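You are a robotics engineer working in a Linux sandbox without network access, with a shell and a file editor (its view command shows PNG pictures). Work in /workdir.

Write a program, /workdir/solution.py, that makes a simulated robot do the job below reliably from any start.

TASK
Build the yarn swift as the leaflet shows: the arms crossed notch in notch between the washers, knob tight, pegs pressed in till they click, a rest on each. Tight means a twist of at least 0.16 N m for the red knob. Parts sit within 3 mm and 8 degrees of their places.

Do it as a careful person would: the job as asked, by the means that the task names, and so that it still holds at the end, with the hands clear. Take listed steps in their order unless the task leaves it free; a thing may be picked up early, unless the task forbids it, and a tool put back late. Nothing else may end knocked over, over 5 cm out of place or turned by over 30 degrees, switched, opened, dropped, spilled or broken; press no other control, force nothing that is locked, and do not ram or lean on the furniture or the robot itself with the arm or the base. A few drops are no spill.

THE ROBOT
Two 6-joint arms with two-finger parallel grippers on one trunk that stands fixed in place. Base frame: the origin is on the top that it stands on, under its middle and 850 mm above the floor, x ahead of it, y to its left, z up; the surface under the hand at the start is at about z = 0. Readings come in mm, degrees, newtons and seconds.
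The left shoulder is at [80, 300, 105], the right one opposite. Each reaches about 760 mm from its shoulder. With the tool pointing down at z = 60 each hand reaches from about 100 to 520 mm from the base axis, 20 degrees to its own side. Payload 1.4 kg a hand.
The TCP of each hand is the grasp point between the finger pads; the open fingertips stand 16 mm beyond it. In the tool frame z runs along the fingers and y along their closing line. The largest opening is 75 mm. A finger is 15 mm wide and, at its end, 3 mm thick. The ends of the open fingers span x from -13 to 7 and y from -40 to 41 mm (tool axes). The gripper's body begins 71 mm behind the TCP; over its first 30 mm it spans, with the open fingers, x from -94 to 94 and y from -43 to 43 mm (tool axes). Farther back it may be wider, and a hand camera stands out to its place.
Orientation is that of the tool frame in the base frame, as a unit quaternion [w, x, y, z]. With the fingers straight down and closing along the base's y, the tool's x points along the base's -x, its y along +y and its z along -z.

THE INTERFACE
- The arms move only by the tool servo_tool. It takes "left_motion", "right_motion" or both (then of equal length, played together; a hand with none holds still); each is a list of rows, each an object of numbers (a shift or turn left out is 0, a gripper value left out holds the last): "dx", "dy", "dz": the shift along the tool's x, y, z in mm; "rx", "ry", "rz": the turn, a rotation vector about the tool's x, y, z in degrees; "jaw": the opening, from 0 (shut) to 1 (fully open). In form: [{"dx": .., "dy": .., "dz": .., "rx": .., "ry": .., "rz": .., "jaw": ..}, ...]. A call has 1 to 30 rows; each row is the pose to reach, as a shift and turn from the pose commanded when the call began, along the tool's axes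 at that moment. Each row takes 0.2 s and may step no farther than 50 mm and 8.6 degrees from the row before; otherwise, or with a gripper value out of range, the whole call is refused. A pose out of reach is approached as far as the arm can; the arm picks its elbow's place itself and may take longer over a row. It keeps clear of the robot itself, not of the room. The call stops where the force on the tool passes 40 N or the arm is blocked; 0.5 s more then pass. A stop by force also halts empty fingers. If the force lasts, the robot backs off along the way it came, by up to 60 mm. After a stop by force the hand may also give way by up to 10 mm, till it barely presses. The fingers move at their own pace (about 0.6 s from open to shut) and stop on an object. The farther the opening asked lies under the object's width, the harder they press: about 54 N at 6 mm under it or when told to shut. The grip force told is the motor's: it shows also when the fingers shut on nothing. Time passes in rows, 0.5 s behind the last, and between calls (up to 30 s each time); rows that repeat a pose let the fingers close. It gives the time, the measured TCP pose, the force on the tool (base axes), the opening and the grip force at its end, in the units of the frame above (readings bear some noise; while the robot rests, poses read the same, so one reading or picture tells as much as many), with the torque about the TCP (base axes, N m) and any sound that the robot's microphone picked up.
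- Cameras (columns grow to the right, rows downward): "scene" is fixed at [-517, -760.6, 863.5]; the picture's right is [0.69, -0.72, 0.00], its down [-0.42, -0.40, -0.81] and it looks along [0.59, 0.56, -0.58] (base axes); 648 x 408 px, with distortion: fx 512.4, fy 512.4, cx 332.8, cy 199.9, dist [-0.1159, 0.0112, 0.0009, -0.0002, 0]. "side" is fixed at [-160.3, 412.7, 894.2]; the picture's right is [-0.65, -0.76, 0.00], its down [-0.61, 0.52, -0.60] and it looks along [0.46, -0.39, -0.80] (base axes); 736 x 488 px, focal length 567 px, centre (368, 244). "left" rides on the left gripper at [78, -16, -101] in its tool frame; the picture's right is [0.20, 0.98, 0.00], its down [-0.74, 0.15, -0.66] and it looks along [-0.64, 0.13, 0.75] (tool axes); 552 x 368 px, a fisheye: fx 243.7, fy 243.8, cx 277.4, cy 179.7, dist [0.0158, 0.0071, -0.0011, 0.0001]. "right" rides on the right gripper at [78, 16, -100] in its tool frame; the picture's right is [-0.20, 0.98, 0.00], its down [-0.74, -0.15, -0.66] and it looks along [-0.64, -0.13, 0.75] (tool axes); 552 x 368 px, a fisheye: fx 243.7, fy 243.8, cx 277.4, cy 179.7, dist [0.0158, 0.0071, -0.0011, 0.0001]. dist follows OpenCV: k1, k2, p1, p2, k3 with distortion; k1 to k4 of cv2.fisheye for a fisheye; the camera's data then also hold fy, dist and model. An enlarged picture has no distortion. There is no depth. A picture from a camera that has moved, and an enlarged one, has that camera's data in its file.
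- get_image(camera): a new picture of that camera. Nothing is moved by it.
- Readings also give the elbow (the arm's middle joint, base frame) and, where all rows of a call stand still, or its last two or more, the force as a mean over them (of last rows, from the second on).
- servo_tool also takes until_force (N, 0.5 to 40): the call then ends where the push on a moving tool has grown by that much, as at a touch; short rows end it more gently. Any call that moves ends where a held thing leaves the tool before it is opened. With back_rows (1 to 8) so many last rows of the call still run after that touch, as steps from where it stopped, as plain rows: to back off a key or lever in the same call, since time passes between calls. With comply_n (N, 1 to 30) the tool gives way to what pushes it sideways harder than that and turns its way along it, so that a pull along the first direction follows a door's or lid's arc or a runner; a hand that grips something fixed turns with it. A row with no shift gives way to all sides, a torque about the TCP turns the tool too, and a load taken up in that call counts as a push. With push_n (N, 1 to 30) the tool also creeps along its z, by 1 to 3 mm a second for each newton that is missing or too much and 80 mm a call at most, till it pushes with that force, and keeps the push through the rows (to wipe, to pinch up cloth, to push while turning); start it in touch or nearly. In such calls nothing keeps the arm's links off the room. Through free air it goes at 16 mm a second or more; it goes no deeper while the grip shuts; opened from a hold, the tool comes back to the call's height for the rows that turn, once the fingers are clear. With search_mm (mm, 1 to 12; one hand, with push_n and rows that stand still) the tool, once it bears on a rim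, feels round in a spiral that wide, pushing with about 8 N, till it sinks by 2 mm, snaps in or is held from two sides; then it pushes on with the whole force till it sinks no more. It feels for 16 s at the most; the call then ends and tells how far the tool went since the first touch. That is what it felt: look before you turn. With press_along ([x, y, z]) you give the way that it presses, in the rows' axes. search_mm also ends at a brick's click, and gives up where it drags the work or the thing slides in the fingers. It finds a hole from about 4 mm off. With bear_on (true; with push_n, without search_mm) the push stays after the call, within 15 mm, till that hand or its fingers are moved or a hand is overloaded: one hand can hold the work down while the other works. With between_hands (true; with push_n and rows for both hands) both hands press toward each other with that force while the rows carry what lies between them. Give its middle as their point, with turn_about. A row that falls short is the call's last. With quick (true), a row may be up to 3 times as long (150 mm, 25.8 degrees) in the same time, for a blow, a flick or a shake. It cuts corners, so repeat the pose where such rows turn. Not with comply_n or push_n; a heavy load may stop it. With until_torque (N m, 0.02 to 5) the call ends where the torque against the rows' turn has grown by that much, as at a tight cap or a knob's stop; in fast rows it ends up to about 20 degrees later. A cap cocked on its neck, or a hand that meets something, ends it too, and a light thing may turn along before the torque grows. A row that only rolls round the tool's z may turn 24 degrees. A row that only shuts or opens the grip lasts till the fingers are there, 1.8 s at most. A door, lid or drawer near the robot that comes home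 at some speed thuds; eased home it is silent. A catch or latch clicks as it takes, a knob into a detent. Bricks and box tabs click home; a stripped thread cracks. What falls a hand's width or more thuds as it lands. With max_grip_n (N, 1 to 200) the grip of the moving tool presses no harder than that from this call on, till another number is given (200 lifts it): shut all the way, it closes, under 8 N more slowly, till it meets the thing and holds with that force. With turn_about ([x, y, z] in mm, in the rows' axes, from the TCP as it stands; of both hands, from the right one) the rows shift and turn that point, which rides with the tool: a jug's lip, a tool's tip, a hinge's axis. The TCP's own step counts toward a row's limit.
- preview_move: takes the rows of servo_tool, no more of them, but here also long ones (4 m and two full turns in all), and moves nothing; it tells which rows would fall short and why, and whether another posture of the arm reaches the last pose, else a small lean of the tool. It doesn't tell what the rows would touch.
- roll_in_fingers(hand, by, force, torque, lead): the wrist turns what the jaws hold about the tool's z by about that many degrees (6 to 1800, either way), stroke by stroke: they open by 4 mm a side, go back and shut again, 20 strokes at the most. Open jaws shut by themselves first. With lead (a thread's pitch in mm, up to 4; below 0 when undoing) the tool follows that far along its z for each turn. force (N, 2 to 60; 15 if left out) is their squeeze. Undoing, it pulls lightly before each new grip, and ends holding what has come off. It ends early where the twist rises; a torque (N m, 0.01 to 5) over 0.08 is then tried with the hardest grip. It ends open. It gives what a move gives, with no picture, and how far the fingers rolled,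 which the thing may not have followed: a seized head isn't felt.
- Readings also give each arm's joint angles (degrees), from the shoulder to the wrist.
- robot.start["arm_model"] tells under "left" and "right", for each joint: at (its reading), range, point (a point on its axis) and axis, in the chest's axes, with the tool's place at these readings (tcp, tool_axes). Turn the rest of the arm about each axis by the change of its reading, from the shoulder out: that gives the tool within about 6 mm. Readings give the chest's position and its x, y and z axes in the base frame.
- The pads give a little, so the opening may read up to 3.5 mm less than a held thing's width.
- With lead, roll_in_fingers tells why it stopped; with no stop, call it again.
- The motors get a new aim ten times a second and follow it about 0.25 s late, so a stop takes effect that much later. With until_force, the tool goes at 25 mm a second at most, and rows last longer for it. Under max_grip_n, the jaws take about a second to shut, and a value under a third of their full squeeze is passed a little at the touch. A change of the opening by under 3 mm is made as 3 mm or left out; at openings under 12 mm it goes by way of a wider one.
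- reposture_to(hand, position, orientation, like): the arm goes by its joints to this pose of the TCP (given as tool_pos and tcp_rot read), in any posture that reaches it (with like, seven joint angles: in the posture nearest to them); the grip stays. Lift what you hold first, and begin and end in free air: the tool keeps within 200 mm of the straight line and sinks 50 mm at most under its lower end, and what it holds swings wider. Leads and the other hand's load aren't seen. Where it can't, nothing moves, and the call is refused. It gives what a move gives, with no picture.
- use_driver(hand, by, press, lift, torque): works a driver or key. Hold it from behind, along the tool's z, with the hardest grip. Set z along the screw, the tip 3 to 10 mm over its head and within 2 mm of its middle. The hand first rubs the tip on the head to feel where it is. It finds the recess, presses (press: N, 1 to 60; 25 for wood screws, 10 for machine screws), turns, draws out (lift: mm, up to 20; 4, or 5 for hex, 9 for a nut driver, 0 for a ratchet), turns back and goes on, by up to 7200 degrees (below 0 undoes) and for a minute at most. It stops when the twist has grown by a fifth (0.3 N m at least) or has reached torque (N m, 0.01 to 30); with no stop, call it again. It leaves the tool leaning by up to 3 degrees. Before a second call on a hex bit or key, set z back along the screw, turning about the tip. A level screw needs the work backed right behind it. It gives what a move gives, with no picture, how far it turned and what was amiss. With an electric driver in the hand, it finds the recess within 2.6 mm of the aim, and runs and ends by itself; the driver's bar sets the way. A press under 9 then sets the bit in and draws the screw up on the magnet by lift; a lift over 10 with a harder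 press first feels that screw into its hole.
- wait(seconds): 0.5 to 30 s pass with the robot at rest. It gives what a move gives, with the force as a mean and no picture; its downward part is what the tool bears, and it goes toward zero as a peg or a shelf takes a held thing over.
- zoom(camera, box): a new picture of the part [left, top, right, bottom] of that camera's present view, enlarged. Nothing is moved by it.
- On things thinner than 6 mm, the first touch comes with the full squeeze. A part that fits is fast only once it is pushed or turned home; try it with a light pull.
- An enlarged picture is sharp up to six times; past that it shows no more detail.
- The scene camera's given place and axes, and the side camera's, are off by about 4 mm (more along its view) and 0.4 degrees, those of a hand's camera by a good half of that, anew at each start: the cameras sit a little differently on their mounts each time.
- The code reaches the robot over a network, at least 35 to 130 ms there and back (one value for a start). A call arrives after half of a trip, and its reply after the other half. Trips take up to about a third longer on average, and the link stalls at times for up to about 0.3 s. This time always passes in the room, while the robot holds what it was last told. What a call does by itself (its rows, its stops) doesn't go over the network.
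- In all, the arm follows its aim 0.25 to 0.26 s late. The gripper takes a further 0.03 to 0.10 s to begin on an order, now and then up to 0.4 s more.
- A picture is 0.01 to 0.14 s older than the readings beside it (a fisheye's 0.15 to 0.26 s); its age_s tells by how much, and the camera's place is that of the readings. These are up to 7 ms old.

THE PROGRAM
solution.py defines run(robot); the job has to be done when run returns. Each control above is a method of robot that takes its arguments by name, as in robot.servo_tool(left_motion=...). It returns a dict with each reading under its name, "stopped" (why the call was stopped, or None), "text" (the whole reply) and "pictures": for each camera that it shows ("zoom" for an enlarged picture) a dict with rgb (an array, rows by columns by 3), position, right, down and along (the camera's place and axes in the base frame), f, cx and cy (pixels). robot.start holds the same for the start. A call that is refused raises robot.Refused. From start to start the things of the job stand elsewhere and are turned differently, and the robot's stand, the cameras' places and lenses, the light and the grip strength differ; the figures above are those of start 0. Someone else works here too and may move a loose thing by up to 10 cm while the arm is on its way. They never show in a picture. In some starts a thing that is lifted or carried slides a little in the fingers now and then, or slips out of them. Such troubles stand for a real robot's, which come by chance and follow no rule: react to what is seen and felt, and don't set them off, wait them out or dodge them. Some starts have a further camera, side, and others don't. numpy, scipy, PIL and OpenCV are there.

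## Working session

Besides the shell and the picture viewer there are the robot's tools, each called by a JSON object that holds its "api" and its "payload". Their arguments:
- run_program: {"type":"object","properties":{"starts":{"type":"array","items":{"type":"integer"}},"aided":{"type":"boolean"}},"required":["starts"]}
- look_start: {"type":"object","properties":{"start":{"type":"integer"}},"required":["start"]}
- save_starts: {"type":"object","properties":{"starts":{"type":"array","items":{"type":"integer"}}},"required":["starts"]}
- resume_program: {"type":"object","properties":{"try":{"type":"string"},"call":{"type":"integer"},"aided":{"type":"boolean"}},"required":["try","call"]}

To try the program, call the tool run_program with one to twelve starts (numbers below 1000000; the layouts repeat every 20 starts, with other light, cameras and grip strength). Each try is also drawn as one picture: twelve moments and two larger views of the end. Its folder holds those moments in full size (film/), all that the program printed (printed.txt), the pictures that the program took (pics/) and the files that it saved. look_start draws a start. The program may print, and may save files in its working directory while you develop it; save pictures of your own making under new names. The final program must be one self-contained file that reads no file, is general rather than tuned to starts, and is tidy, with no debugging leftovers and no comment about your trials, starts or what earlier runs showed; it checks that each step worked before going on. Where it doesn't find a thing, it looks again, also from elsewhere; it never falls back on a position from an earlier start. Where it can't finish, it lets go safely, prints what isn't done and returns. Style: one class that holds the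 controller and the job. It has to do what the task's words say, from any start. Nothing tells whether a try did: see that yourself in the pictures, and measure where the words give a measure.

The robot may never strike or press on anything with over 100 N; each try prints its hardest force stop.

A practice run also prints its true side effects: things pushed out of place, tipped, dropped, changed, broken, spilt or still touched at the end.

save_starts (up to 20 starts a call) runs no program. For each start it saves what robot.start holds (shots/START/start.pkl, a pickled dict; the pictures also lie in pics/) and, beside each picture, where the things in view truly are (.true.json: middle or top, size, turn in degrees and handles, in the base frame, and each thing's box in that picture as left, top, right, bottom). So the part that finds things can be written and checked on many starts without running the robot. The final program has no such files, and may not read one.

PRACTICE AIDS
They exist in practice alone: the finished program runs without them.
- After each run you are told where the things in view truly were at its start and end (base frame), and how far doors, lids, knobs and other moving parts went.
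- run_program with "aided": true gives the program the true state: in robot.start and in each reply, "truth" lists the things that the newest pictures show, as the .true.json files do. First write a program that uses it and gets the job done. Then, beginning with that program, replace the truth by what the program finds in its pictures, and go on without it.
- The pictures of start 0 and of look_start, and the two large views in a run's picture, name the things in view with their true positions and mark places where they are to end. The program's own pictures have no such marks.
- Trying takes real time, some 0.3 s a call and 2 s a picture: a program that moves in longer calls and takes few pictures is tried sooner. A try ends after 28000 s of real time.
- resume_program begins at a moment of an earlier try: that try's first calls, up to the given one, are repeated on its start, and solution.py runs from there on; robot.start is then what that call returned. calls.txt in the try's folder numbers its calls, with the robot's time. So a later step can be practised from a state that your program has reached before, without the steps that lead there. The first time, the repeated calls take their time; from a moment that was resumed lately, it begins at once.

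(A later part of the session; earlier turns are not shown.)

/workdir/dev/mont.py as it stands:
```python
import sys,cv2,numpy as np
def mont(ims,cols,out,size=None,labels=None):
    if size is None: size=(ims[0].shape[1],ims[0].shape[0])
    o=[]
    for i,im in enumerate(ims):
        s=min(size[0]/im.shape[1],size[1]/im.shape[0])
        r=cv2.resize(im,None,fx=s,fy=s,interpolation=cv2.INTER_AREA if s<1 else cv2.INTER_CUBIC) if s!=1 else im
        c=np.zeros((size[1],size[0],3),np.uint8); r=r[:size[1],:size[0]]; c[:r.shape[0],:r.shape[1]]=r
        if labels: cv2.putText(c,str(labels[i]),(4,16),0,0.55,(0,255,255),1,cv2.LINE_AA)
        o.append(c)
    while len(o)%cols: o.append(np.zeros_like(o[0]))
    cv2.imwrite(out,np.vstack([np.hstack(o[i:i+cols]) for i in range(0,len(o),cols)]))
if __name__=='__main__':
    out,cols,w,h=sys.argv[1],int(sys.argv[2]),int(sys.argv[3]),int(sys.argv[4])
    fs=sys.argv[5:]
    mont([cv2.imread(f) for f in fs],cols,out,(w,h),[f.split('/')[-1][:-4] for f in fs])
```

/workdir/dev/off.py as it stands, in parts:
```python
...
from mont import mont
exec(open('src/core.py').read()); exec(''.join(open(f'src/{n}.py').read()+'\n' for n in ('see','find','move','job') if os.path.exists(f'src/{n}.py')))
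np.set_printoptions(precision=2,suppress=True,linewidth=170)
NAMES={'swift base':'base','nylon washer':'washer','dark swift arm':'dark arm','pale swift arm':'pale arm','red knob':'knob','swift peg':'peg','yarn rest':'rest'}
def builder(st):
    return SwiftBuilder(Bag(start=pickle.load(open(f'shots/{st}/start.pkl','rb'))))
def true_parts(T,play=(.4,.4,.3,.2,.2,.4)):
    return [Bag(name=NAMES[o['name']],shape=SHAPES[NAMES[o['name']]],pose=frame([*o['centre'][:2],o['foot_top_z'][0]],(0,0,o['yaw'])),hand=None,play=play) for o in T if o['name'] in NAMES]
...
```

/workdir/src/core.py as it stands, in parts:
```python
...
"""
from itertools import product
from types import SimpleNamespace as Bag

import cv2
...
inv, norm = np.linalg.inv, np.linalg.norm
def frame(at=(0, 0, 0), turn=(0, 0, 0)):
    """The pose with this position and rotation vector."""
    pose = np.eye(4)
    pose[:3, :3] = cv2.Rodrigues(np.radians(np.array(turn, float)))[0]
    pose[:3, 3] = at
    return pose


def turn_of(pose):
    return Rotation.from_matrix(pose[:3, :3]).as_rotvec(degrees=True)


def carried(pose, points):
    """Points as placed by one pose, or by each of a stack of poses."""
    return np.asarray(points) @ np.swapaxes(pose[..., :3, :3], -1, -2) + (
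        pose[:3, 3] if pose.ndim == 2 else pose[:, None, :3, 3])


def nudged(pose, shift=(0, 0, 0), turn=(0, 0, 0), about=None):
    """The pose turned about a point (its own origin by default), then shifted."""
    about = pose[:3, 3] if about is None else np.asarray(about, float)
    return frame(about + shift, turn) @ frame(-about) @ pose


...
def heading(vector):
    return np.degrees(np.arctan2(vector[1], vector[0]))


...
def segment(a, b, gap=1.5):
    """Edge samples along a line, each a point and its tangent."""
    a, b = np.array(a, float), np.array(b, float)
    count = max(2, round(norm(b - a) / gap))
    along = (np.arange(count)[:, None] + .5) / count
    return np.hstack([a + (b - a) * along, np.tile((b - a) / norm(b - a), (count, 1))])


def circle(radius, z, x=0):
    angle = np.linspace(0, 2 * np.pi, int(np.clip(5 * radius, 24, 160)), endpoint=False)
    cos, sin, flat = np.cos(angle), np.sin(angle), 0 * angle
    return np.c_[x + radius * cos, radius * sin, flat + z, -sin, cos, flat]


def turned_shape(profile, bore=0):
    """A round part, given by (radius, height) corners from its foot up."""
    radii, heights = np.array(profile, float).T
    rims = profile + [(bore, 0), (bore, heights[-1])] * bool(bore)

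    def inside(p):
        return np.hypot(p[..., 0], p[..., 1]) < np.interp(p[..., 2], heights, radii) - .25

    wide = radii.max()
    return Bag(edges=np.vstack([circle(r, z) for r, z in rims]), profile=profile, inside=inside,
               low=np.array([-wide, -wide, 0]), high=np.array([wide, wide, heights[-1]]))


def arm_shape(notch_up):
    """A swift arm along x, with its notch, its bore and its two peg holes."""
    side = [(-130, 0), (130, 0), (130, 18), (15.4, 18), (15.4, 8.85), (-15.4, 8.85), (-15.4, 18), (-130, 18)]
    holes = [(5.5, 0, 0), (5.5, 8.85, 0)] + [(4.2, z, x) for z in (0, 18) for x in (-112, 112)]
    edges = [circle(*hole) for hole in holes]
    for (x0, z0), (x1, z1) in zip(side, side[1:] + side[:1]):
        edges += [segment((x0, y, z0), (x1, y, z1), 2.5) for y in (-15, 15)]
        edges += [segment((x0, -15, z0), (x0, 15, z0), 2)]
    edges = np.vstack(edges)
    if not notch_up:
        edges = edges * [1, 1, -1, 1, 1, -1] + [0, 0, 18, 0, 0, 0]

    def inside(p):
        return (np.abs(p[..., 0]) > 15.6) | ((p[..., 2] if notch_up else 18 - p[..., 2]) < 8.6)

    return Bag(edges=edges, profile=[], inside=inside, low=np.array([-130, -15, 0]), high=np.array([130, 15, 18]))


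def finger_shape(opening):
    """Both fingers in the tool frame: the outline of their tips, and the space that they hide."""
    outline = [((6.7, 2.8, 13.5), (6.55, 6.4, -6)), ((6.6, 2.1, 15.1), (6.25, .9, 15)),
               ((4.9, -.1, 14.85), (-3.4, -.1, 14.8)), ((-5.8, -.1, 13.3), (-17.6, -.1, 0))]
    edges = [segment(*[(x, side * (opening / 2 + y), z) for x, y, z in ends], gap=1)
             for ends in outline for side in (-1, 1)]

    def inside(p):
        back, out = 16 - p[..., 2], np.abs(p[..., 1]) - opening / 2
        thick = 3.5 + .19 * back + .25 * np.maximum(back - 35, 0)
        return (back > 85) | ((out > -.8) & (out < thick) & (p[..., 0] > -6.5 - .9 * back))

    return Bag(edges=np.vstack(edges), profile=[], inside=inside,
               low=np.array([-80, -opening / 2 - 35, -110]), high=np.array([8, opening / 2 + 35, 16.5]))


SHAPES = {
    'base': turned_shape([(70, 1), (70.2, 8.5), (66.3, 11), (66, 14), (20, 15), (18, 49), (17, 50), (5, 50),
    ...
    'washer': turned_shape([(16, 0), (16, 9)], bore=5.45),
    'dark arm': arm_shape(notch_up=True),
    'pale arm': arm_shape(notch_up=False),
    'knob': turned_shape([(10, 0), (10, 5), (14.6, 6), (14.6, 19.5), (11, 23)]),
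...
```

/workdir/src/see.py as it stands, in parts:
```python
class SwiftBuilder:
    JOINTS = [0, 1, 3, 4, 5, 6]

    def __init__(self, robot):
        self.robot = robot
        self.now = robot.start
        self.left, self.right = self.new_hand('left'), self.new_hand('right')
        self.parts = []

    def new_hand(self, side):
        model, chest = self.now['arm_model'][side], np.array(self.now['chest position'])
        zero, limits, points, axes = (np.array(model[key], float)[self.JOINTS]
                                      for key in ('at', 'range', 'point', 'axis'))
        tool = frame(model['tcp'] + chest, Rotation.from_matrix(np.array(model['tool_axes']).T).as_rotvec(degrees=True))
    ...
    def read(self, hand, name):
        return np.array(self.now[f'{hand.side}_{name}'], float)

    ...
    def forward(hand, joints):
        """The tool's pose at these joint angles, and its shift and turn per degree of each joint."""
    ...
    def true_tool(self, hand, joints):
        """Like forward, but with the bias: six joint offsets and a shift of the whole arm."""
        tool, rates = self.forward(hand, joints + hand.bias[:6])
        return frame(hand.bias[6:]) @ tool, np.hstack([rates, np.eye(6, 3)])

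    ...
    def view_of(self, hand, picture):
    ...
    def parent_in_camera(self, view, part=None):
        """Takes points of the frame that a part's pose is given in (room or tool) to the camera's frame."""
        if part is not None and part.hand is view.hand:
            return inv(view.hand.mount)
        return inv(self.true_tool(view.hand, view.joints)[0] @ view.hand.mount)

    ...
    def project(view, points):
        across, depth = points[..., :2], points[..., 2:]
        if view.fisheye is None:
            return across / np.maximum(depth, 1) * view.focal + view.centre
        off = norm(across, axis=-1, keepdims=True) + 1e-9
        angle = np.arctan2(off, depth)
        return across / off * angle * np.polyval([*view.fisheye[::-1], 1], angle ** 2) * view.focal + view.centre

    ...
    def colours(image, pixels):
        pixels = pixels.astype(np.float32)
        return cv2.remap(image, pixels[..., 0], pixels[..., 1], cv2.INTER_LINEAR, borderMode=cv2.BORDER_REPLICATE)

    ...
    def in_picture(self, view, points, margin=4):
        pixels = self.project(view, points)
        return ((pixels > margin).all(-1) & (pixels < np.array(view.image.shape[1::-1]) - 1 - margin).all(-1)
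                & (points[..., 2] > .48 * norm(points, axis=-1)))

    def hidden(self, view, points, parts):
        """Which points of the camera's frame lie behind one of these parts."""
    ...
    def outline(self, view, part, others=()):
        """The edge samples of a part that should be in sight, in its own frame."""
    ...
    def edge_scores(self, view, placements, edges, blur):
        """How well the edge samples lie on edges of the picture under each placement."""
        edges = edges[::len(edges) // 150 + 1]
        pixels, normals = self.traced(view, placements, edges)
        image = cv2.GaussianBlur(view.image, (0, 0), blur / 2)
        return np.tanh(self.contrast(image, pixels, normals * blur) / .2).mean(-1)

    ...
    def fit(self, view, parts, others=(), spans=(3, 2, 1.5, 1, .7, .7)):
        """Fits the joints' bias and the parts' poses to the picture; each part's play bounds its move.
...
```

```bash
cd /workdir
python3 - <<'EOF'
s=open('src/core.py').read()
s=s[:s.index("SHAPES = {")]
s=s.replace('''def turned_shape(''','''def ring(radius, z):
    return circle(radius, z)[::int(np.clip(5 * radius, 24, 160)) // 8, :3]


def turned_shape(''')
s=s.replace('''    wide = radii.max()
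    return Bag(edges=np.vstack([circle(r, z) for r, z in rims]), profile=profile, inside=inside,
''','''    wide, edges = radii.max(), np.vstack([circle(r, z) for r, z in rims])
    skin = [circle(np.interp(z, heights, radii), z)[::6, :3] for z in np.arange(0, heights[-1], 6)]
    return Bag(edges=edges, skin=np.vstack([edges[::4, :3], *skin]), profile=profile, inside=inside,
''')
s=s.replace('''    return Bag(edges=edges, profile=[], inside=inside, low=np.array([-130, -15, 0]), high=np.array([130, 15, 18]))''',
'''    return Bag(edges=edges, skin=np.array(list(product(range(-130, 131, 10), (-15, 0, 15), (0, 18))), float),
               profile=[], inside=inside, low=np.array([-130, -15, 0]), high=np.array([130, 15, 18]))''')
s=s.replace('''def finger_shape(opening):
    """Both fingers in the tool frame: the outline of their tips, and the space that they hide."""''','''def gripper_shape(opening):
    """The gripper in the tool frame: the outline of its fingertips, its skin and the space that it hides."""''')
s=s.replace('''    def inside(p):
        back, out = 16 - p[..., 2], np.abs(p[..., 1]) - opening / 2
        thick = 3.5 + .19 * back + .25 * np.maximum(back - 35, 0)
        return (back > 85) | ((out > -.8) & (out < thick) & (p[..., 0] > -6.5 - .9 * back))

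    return Bag(edges=np.vstack(edges), profile=[], inside=inside,
''','''    def thickness(back):
        return 3.5 + .19 * back + .25 * np.maximum(back - 35, 0)

    def inside(p):
        back, out = 16 - p[..., 2], np.abs(p[..., 1]) - opening / 2
        return (back > 85) | ((out > -.8) & (out < thickness(back)) & (p[..., 0] > -6.5 - .9 * back))

    skin = [(x, side * (opening / 2 + out), 16 - back) for back in (0, 8, 18, 30, 45, 60) for side in (-1, 1)
            for out in (0, thickness(back)) for x in np.linspace(6.5, -4.5 - .9 * back, 2 + back // 12)]
    skin += product(np.linspace(-94, 10, 7), np.linspace(-43, 43, 6), (-71, -105, -140))
    skin += product((40, 60, 80, 100), np.linspace(-43, 43, 6), (-80, -110))
    return Bag(edges=np.vstack(edges), skin=np.array(skin), profile=[], inside=inside,
''')
s+='''def kind(shape, colour, spread, body, around=(), width=0):
    """A kind of part. Its colour is (log red/green, log blue/green, log brightness), as seen at the
    body points and not at those around; width is what the jaws span."""
    return Bag(shape=shape, colour=np.array(colour), spread=np.array(spread), width=width,
               body=np.array(body, float), around=np.array(around, float).reshape(-1, 3))


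ARM_HOLES = [(0, 0, 14), (-112, 0, 18), (112, 0, 18)]
KINDS = {
    'base': kind(turned_shape([(70, 1), (70.2, 8.5), (66.3, 11), (66, 14), (20, 15), (18, 49), (17, 50), (5, 50),
                               (5, 86), (4, 87.5), (4, 99), (3, 101)]),
                 (.36, -.47, 4.8), (.11, .12, .6), [(0, 0, 30), *ring(58, 12), *ring(35, 12)], ring(84, 5)),
    'washer': kind(turned_shape([(16, 0), (16, 9)], bore=5.45),
                   (.02, -.05, 5.45), (.07, .1, .35), ring(11, 8), ring(25, 5), 32),
    'dark arm': kind(arm_shape(notch_up=True), (.36, -.25, 4.4), (.13, .13, .6), ARM_HOLES, width=30),
    'pale arm': kind(arm_shape(notch_up=False), (.13, -.27, 5.3), (.1, .14, .4), ARM_HOLES, width=30),
    'knob': kind(turned_shape([(10, 0), (10, 5), (14.6, 6), (14.6, 19.5), (11, 23)]),
                 (1., -.05, 4.4), (.35, .13, .7), ring(8, 12), ring(26, 12), 29),
    'peg': kind(turned_shape([(3, 0), (3.9, 1.5), (3.9, 11), (6.95, 11), (6.95, 92), (3.5, 99)]),
                (.45, -.6, 4.4), (.13, .16, .7), [(0, 0, z) for z in (50, 16, 28, 40, 62, 74, 86, 94)],
                [(0, 0, -8), (0, 0, 114), *[(0, y, z) for y in (-14, 14) for z in (30, 55, 80)]], 14),
    'rest': kind(turned_shape([(19, 0), (19, 9), (11.5, 16)], bore=7.6),
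                 (-.75, -.04, 4.6), (.35, .13, .7), ring(14, 9), ring(28, 6), 38),
}
'''
open('src/core.py','w').write(s)
s=open('src/see.py').read()
s=s.replace("finger_shape(","gripper_shape(")
open('src/see.py','w').write(s)
s=open('dev/off.py').read()
s=s.replace("np.set_printoptions","SHAPES={k:v.shape for k,v in KINDS.items()}\nnp.set_printoptions")
open('dev/off.py','w').write(s)
EOF
cat > src/find.py <<'EOF'
    # Finding and following the parts

    RESTING = (10, 10, .5, .5, .5, 10)
    HELD = (2, .6, 2, .7, 4, .7)

    def new_part(self, name, pose):
        return Bag(name=name, shape=KINDS[name].shape, pose=pose, attitude=pose, play=self.RESTING,
                   hand=None, parent=None, seat=None, match=0, seen=0)

    def loose(self, name=None):
        return [part for part in self.parts
                if part.parent is None and part.hand is None and name in (None, part.name)]

    def mounted(self, *names):
        return [part for part in self.parts if part.parent is not None and (not names or part.name in names)]

    def arrange(self, parts):
        """Puts mounted parts on their seats, and lays loose ones level."""
        for part in parts:
            if part.parent is not None:
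                part.pose = part.parent.pose @ part.seat
            elif part.hand is None:
                yaw = heading((part.pose @ inv(part.attitude))[:, 0])
                part.pose = nudged(part.attitude, (part.pose - part.attitude)[:3, 3] * [1, 1, 0], (0, 0, yaw))

    def sweep(self, view, parts, shifts=((0,), (0,), (0,)), turns=((0,), (0,), (0,)), about=None):
        """Gives the parts that common move, out of a grid, which lays their outlines best on the picture."""
        outlines = [(part.pose, self.outline(view, part, self.in_sight(view))) for part in parts]
        edges = np.vstack([np.c_[carried(pose, e[:, :3]), e[:, 3:] @ pose[:3, :3].T] for pose, e in outlines])
        if len(edges) < 12:
            return np.eye(4)
        parent, about = self.parent_in_camera(view, parts[0]), parts[0].pose[:3, 3] if about is None else about
        moves = np.array([nudged(np.eye(4), move[:3], move[3:], about) for move in product(*shifts, *turns)])
        blur = max(1.3, .8 * view.focal[0] / np.median(norm(carried(parent, edges[:, :3]), axis=1)))
        travel = norm(carried(moves, edges[::10, :3]) - edges[::10, :3], axis=-1).mean(1)
        move = moves[np.argmax(self.edge_scores(view, parent @ moves, edges, blur) - .003 * travel)]
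        for part in parts:
            part.pose = move @ part.pose
        return move

    def in_sight(self, view):
        return [part for part in self.parts if part.hand in (None, view.hand) and self.in_picture(
            view, carried(self.parent_in_camera(view, part) @ part.pose, part.shape.skin[::5])).any()]

    def track(self, view, reach, only=None):
        """Finds the known parts again within reach of where they were; each one's match tells if it is there."""
        hand, grid = view.hand, np.linspace(-reach, reach, 2 * round(reach / 1.2) + 1)
        before = [(part, part.pose) for part in self.parts]
        self.arrange(self.parts)
        parts = [part for part in self.in_sight(view) if (only is None or part in only) and norm(
            carried(self.parent_in_camera(view, part) @ part.pose, part.shape.skin), axis=1).min() < self.SIGHT]
        for part in self.parts:
            part.match = part.seen = 0
        for part in parts:
            if part.hand is hand:
                self.sweep(view, [part], (np.arange(-5, 6), (-1, 0, 1), np.arange(-5, 6)),
                           ((0,), np.arange(-6, 7, 2), (0,)), about=np.zeros(3))
            elif part.parent is None:
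                group = [part] + self.mounted('washer', 'knob') * (part.name == 'base')
                yaws = np.arange(-3, 4, 1.5) if 'arm' in part.name else (0,)
                self.sweep(view, group, (grid, grid, (0,)), ((0,), (0,), yaws))
        self.track_cross(view, reach)
        bias, doubt, starts = hand.bias, hand.doubt, [part.pose for part in parts]
        self.fit(view, parts, self.in_sight(view))
        found = [part for part in parts if self.is_there(part)]
        if len(found) < len(parts):
            hand.bias, hand.doubt = bias, doubt
            for part, start in zip(parts, starts):
                part.pose = start
            self.fit(view, found, self.in_sight(view))
        for part, pose in before:
            if part.parent is None and part not in found:
                part.pose = pose
        arms = [arm for arm in self.mounted('dark arm', 'pale arm') if arm in found]
        if arms:
            arm = max(arms, key=lambda arm: arm.seen)
            self.spin_cross(heading((arm.pose @ inv(arm.parent.pose @ arm.seat))[:, 0]))

    def spin_cross(self, angle):
        for arm in self.mounted('dark arm', 'pale arm'):
            arm.seat = nudged(arm.seat, turn=(0, 0, angle))

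    def track_cross(self, view, reach):
        """Seats the mounted parts on the base as now placed, and finds how the arms have swung and dipped."""
        self.arrange(self.mounted())
        arms = self.mounted('dark arm', 'pale arm')
        if arms:
            self.sweep(view, arms, turns=((0,), (0,), np.arange(-reach - 2, reach + 2.1, .5)))
            for arm in arms:
                dips = np.arange(-4.5, 4.6, .5)
                self.sweep(view, [arm], turns=(dips, dips, (-1, -.5, 0, .5, 1)))
            self.arrange(self.mounted('peg', 'rest'))

    @staticmethod
    def is_there(part):
        return part.seen > 20 and part.match > .5

    def likeness(self, view, name):
        """For each pixel, how much it looks like this kind of part; for an arm, like one of its holes."""
        image, marks = view.image, 1
        if 'arm' in name:
            image = cv2.morphologyEx(image, cv2.MORPH_CLOSE, cv2.getStructuringElement(cv2.MORPH_ELLIPSE, (19, 19)))
            marks = np.clip((1 - view.image.sum(-1) / (image.sum(-1) + 1) - .15) / .25, 0, 1)
        red, green, blue = np.moveaxis(np.log(image + 8), -1, 0)
        colour = np.stack([red - green, blue - green, (red + green + blue) / 3], -1)
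        alike = np.exp(-(((colour - KINDS[name].colour) / KINDS[name].spread) ** 2).sum(-1) / 4) * marks
        return cv2.dilate(alike.astype(np.float32), np.ones((7, 7) if 'arm' in name else (1, 1)))

    def attitudes(self, name):
        """The ways in which a part may rest, over the origin."""
        if 'arm' in name:
            return [frame((0, 0, self.BOARD), (0, 0, yaw)) for yaw in range(0, 180, 2)]
        return [frame((0, 0, {'base': 0, 'peg': self.RACK}.get(name, self.BOARD)))]

    def candidates(self, view, name, most):
        """The likeliest poses for parts of this kind that are not known yet."""
        alike, room, sort = self.likeness(view, name), self.parent_in_camera(view), KINDS[name]

        def seen_at(points):
            points = carried(room, points.reshape(-1, 3)).reshape(points.shape)
            return self.colours(alike, self.project(view, points)) * self.in_picture(view, points, 0)

        table = np.dstack([*np.mgrid[90:540:3, -600:600:3], np.zeros((150, 400))])
        table = table[:, np.abs(table[0, :, 1] - inv(room)[1, 3]) < self.SIGHT]
        ranked = []
        for attitude in self.attitudes(name):
            points = carried(attitude, np.vstack([sort.body, sort.around]))
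            spots = table[seen_at(table + points[0]) > .3]
            if len(spots):
                values = seen_at(spots[:30000, None] + points)
                around = values[:, len(sort.body):].sum(1) / max(1, len(sort.around))
                scores = values[:, :len(sort.body)].mean(1) - around
                ranked += [(score, spot, attitude) for score, spot in zip(scores, spots) if score > .35]
        found, taken = [], []
        for _, spot, attitude in sorted(ranked, key=lambda entry: -entry[0]):
            if len(found) < most and all(norm(spot - other) > 20 for other in taken):
                taken.append(spot)
                part = self.new_part(name, frame(spot) @ attitude)
                body = carried(room @ part.pose, sort.body)
                if self.hidden(view, body, self.in_sight(view) + found).mean() < .5:
                    found.append(part)
        return found

    def discover(self, view, names):
        """Adds to the known parts those of these kinds that the picture shows."""
        new = {name: self.candidates(view, name, self.missing(name) + 2) for name in names if self.missing(name)}
        self.parts += [part for parts in new.values() for part in parts]
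        self.track(view, 7)
        for name, parts in new.items():
            for part in sorted(parts, key=lambda part: part.match * np.sqrt(part.seen)):
                if self.missing(name) < 0 or not self.is_there(part):
                    self.parts.remove(part)

    def missing(self, name):
        return self.COUNT.get(name, 1) - sum(part.name == name for part in self.parts)
EOF
python3 - <<'EOF'
s=open('/workdir/src/see.py').read()
s=s.replace("""    JOINTS = [0, 1, 3, 4, 5, 6]
""","""    JOINTS = [0, 1, 3, 4, 5, 6]
    COUNT = {'washer': 2, 'peg': 4, 'rest': 4}
    BOARD, RACK = 8, 17
    SIGHT = 400
""")
open('/workdir/src/see.py','w').write(s)
s=open('/workdir/src/core.py').read()
s=s.replace("""from types import SimpleNamespace as Bag
""","""from types import SimpleNamespace
""")
open('/workdir/src/core.py','w').write(s)
EOF
grep -n "Bag" src/core.py | head -3
```

```text
87:    return Bag(edges=edges, skin=np.vstack([edges[::4, :3], *skin]), profile=profile, inside=inside,
106:    return Bag(edges=edges, skin=np.array(list(product(range(-130, 131, 10), (-15, 0, 15), (0, 18))), float),
128:    return Bag(edges=np.vstack(edges), skin=np.array(skin), profile=[], inside=inside,
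```

```bash
cd /workdir; sed -i 's/^from types import SimpleNamespace$/from types import SimpleNamespace as Bag/; s/^from itertools import product/from itertools import count, product/' src/core.py
python3 - <<'EOF'
s=open('/workdir/src/core.py').read()
s=s.replace("""    count = max(2, round(norm(b - a) / gap))
    along = (np.arange(count)[:, None] + .5) / count
    return np.hstack([a + (b - a) * along, np.tile((b - a) / norm(b - a), (count, 1))])""","""    size = max(2, round(norm(b - a) / gap))
    along = (np.arange(size)[:, None] + .5) / size
    return np.hstack([a + (b - a) * along, np.tile((b - a) / norm(b - a), (size, 1))])""")
open('/workdir/src/core.py','w').write(s)
s=open('/workdir/src/find.py').read()
s=s.replace("""        return Bag(name=name, shape=KINDS[name].shape, pose=pose, attitude=pose, play=self.RESTING,
                   hand=None,""","""        return Bag(number=next(self.numbers), name=name, shape=KINDS[name].shape, pose=pose, attitude=pose,
                   play=self.RESTING, hand=None,""")
s=s.replace("part.hand in (None, view.hand) and","(part.hand is None or part.hand is view.hand) and")
open('/workdir/src/find.py','w').write(s)
s=open('/workdir/src/see.py').read()
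s=s.replace("        self.parts = []\n","        self.parts, self.numbers = [], count()\n")
s+='''
    def calibrate(self, view):
        """Corrects the camera's place on the hand by where the open fingertips are seen."""
        hand, fingers = view.hand, view.fingers
        across = np.arange(-4.8, 4.9, .8)
        placements = np.array([frame(shift) @ inv(hand.mount) for shift in product(across, across, range(-10, 11, 2))])
        fingers.pose = hand.mount @ placements[self.edge_scores(view, placements, fingers.shape.edges, 2.5).argmax()]
        fingers.play = (3, 3, 3, .01, .01, .01)
        self.fit(view, [fingers], spans=(1, 1, .6, .6))
        if fingers.match > .7:
            hand.mount = inv(fingers.pose) @ hand.mount

'''
open('/workdir/src/see.py','w').write(s)
EOF
cat > /tmp/v/t7.py <<'EOF'
exec(open('/workdir/dev/off.py').read())
import time
D=pickle.load(open('/tmp/v/truefit.pkl','rb'))
for st in map(int,sys.argv[1:]):
    b=builder(st); d=pickle.load(open(f'runs/021_start{st}/log.pkl','rb'))
    for e in d['L']:
        h=getattr(b,e['h']); b.now=e['read']; t0=time.time()
        if 'zoom' in e: b.calibrate(b.view_of(h,e['zoom']))
        v=b.view_of(h,e['pic'])
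        if e['tag']=='A':
            names=['dark arm','pale arm','washer','knob','base'] if e['h']=='left' else ['rest','peg','base']
            b.discover(v,names); b.discover(v,names)
        else: b.track(v,12)
        f=[x for x in D if (x['st'],x['h'],x['tag'])==(st,e['h'],e['tag'])][0]
        Tt=b.forward(h,v.joints+f['bias'])[0]; Te=b.true_tool(h,v.joints)[0]; E=Tt@inv(Te); T=true_parts(e['truth']+d['start']['truth'])
        s=''
        for p in b.parts:
            if p.seen:
                er=min((carried(E,p.pose[:3,3])-t.pose[:3,3] for t in T if t.name==p.name),key=norm); s+=' %s%.0f/%.1f'%(p.name[:2],p.match*100,norm(er))
        print(st,e['h'][0],e['tag'].ljust(2),'tilt',turn_of(E)[:2].round(1),'z %.1f'%(Tt-Te)[2,3],s,'miss',[n for n in KINDS if b.missing(n)] if e['tag']=='A' else '','%.1fs'%(time.time()-t0))
EOF
export OMP_NUM_THREADS=1; (python3 /tmp/v/t7.py 0 1 2 3 4 > /tmp/v/o1 2>&1 &  python3 /tmp/v/t7.py 5 6 7 8 9 > /tmp/v/o2 2>&1; wait); cat /tmp/v/o1 | head -26; grep ' A ' /tmp/v/o1 /tmp/v/o2 -h | tail -16
```

```text
0 l A  tilt [ 0.3 -0.2] z -0.5  da96/0.1 pa92/0.3 wa85/0.2 wa82/0.4 kn66/1.3 ba72/2.9 miss ['peg', 'rest'] 2.1s
0 l B  tilt [ 0.  -0.6] z -1.2  da99/0.2 pa84/1.1 wa93/1.3 wa92/1.0 kn64/1.2 ba76/1.7 miss  0.4s
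0 l S  tilt [0.2 0. ] z -0.1  da99/1.1 pa86/1.2 ba67/0.5 miss  0.2s
0 l S2 tilt [0.5 0. ] z 1.9  ba78/2.1 miss  0.0s
0 l W  tilt [-0.  -0.1] z -0.3  da98/0.1 pa89/0.2 wa91/0.4 wa96/0.3 kn65/0.6 ba78/2.5 miss  0.4s
0 l D  tilt [ 0.  -0.2] z 0.2  da99/0.1 pa99/0.5 wa93/0.2 kn67/0.2 ba77/3.0 miss  0.3s
0 r A  tilt [0.7 0.1] z 0.4  ba72/4.6 re85/1.2 re92/0.5 re98/1.5 re97/0.7 pe89/1.4 pe89/2.2 pe65/5.5 pe71/5.1 miss [] 0.9s
0 r B  tilt [ 0.1 -0.1] z -0.4  ba71/1.3 re77/9.7 re87/1.1 re94/0.5 re88/0.9 pe80/1.2 pe76/8.4 pe75/8.3 pe93/2.9 miss  0.4s
0 r S  tilt [-0.7 -0.6] z 2.9  da100/8.5 pa93/3.2 kn75/0.5 ba77/3.2 miss  0.3s
0 r S2 tilt [ 0.4 -0.1] z -0.4  ba74/1.0 re93/1.5 pe74/3.1 pe90/4.6 miss  0.2s
0 r P  tilt [ 0.  -0.3] z -2.3  ba84/4.6 re89/2.9 re98/2.8 re100/4.6 pe84/5.1 pe81/6.3 pe82/6.4 pe84/5.1 miss  0.4s
0 r R  tilt [-0.  -0.4] z -1.3  ba81/3.6 re95/1.8 re94/1.4 re96/1.5 re95/1.3 pe89/5.4 pe68/2.2 pe30/7.9 pe85/2.7 miss  0.4s
1 l A  tilt [ 0.5 -0.8] z -0.4  da98/0.9 wa94/0.8 wa81/0.2 kn61/1.7 ba68/3.8 miss ['pale arm', 'peg', 'rest'] 2.9s
1 l B  tilt [ 0.1 -0.9] z -1.5  da99/0.1 wa82/1.3 wa90/1.1 kn57/1.4 ba79/1.3 miss  0.2s
1 l S  tilt [ 0.1 -0.1] z 0.2  da94/1.0 ba72/0.5 miss  0.1s
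1 l S2 tilt [ 0.1 -0.3] z 0.2  ba85/1.0 miss  0.0s
1 l W  tilt [-0.2 -0.2] z -0.2  da99/0.2 wa99/0.3 wa92/0.6 kn64/0.5 ba71/1.7 miss  0.2s
1 l D  tilt [0.1 0. ] z -0.1  da96/0.1 wa87/0.2 kn65/0.2 ba70/2.9 miss  0.2s
1 r A  tilt [0.2 0.2] z -1.4  ba65/1.9 re89/1.7 re81/2.6 re94/1.2 re85/1.5 pe95/2.9 pe79/3.0 pe78/3.1 pe66/4.5 miss ['pale arm'] 0.9s
1 r B  tilt [-0. -0.] z -1.3  ba71/2.4 re82/1.7 re81/1.5 re92/1.3 re88/1.5 pe84/4.5 pe78/8.3 pe78/8.2 pe80/6.5 miss  0.4s
1 r S  tilt [-0.5  0.5] z -2.2  kn72/5.9 ba78/2.6 miss  0.1s
1 r S2 tilt [0.3 0. ] z -0.2  ba65/0.8 re85/0.9 re84/1.5 pe77/1.7 pe87/2.4 miss  0.2s
1 r P  tilt [0.3 0.1] z -2.0  ba78/2.8 re95/2.3 re84/2.9 re100/5.2 re100/1.9 pe92/3.8 pe90/4.3 pe78/4.0 pe81/4.1 miss  0.4s
1 r R  tilt [ 0.1 -0. ] z -0.9  ba76/3.0 re90/1.3 re87/1.7 re92/1.0 re34/3.7 pe80/2.7 pe89/4.3 pe78/2.7 pe88/5.4 miss  0.5s
2 l A  tilt [ 0.2 -0.3] z -0.2  da98/0.1 wa84/0.2 wa81/0.3 kn63/0.8 ba67/1.7 miss ['pale arm', 'peg', 'rest'] 2.8s
2 l B  tilt [ 0.1 -0.5] z -0.8  da99/0.1 wa81/0.4 wa89/0.5 kn62/1.0 ba76/0.9 miss  0.2s
2 l A  tilt [ 0.2 -0.3] z -0.2  da98/0.1 wa84/0.2 wa81/0.3 kn63/0.8 ba67/1.7 miss ['pale arm', 'peg', 'rest'] 2.8s
2 r A  tilt [0.3 0.6] z -1.2  ba65/2.0 re74/1.9 re78/2.8 re88/1.1 re88/1.3 pe83/3.4 pe79/3.8 pe79/3.8 pe83/3.2 miss ['pale arm'] 0.9s
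3 l A  tilt [ 0.5 -0.5] z 0.6  da97/0.7 wa79/1.3 wa85/0.6 kn57/0.8 miss ['base', 'pale arm', 'peg', 'rest'] 3.1s
3 r A  tilt [0.1 0.4] z -1.3  re94/1.7 re86/2.2 re97/1.3 re95/1.5 pe87/3.5 pe79/3.8 pe83/3.2 pe79/3.8 miss ['base', 'pale arm'] 1.3s
4 l A  tilt [ 0.6 -0.3] z 1.4  da96/1.5 wa76/2.5 wa79/1.4 kn64/0.5 miss ['base', 'pale arm', 'peg', 'rest'] 3.1s
4 r A  tilt [0.4 0.4] z -1.0  re79/0.5 re74/1.1 re65/2.8 re66/1.8 pe85/2.7 pe85/2.7 pe61/9.5 ba64/1.2 miss ['pale arm', 'peg'] 1.2s
5 l A  tilt [ 0.  -0.6] z -0.5  da98/0.3 wa82/0.5 wa84/0.4 kn68/0.9 ba62/1.8 miss ['pale arm', 'peg', 'rest'] 3.0s
5 r A  tilt [0.6 0.8] z 0.1  ba11/7.6 re77/2.2 re86/1.1 re95/0.4 re87/0.5 pe94/1.8 pe79/2.9 pe69/5.2 pe89/2.8 miss ['pale arm'] 0.9s
6 l A  tilt [ 0.4 -0.2] z 0.1  da95/0.1 pa90/0.5 wa80/0.2 wa80/0.5 kn67/1.2 miss ['base', 'peg', 'rest'] 2.3s
6 r A  tilt [0.3 0.2] z -1.0  re82/2.1 re85/1.6 re92/1.2 re90/0.7 pe88/2.1 pe81/2.4 pe89/3.3 pe66/8.8 ba70/1.6 miss [] 0.9s
7 l A  tilt [0.1 0. ] z 0.2  da97/0.4 pa89/0.2 wa81/0.3 wa82/0.4 kn64/0.3 miss ['base', 'peg', 'rest'] 2.5s
7 r A  tilt [0.3 0.6] z -1.1  re76/2.5 re80/1.8 re87/1.1 re87/1.4 pe75/3.0 pe72/3.6 pe72/3.7 pe78/2.9 ba66/2.0 miss [] 1.3s
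8 l A  tilt [ 0.2 -0.2] z -0.6  da97/0.1 pa92/0.5 wa85/0.4 kn66/1.2 ba68/2.2 miss ['washer', 'peg', 'rest'] 2.4s
8 r A  tilt [0.5 0.6] z -0.3  ba21/29.5 re81/2.2 re95/1.2 re93/0.4 re95/0.6 pe99/2.0 pe88/3.1 pe82/2.8 pe66/4.4 miss ['washer'] 1.1s
9 l A  tilt [ 0.1 -0.3] z -0.4  da96/0.1 pa88/0.5 wa80/0.4 kn65/1.1 wa81/0.5 ba82/1.9 miss ['peg', 'rest'] 2.5s
9 r A  tilt [ 0.1 -0. ] z -1.4  ba21/29.9 re96/1.8 re90/2.4 re97/1.4 re96/1.6 pe73/2.6 pe77/3.7 pe73/2.6 pe90/3.5 miss [] 1.0s
```

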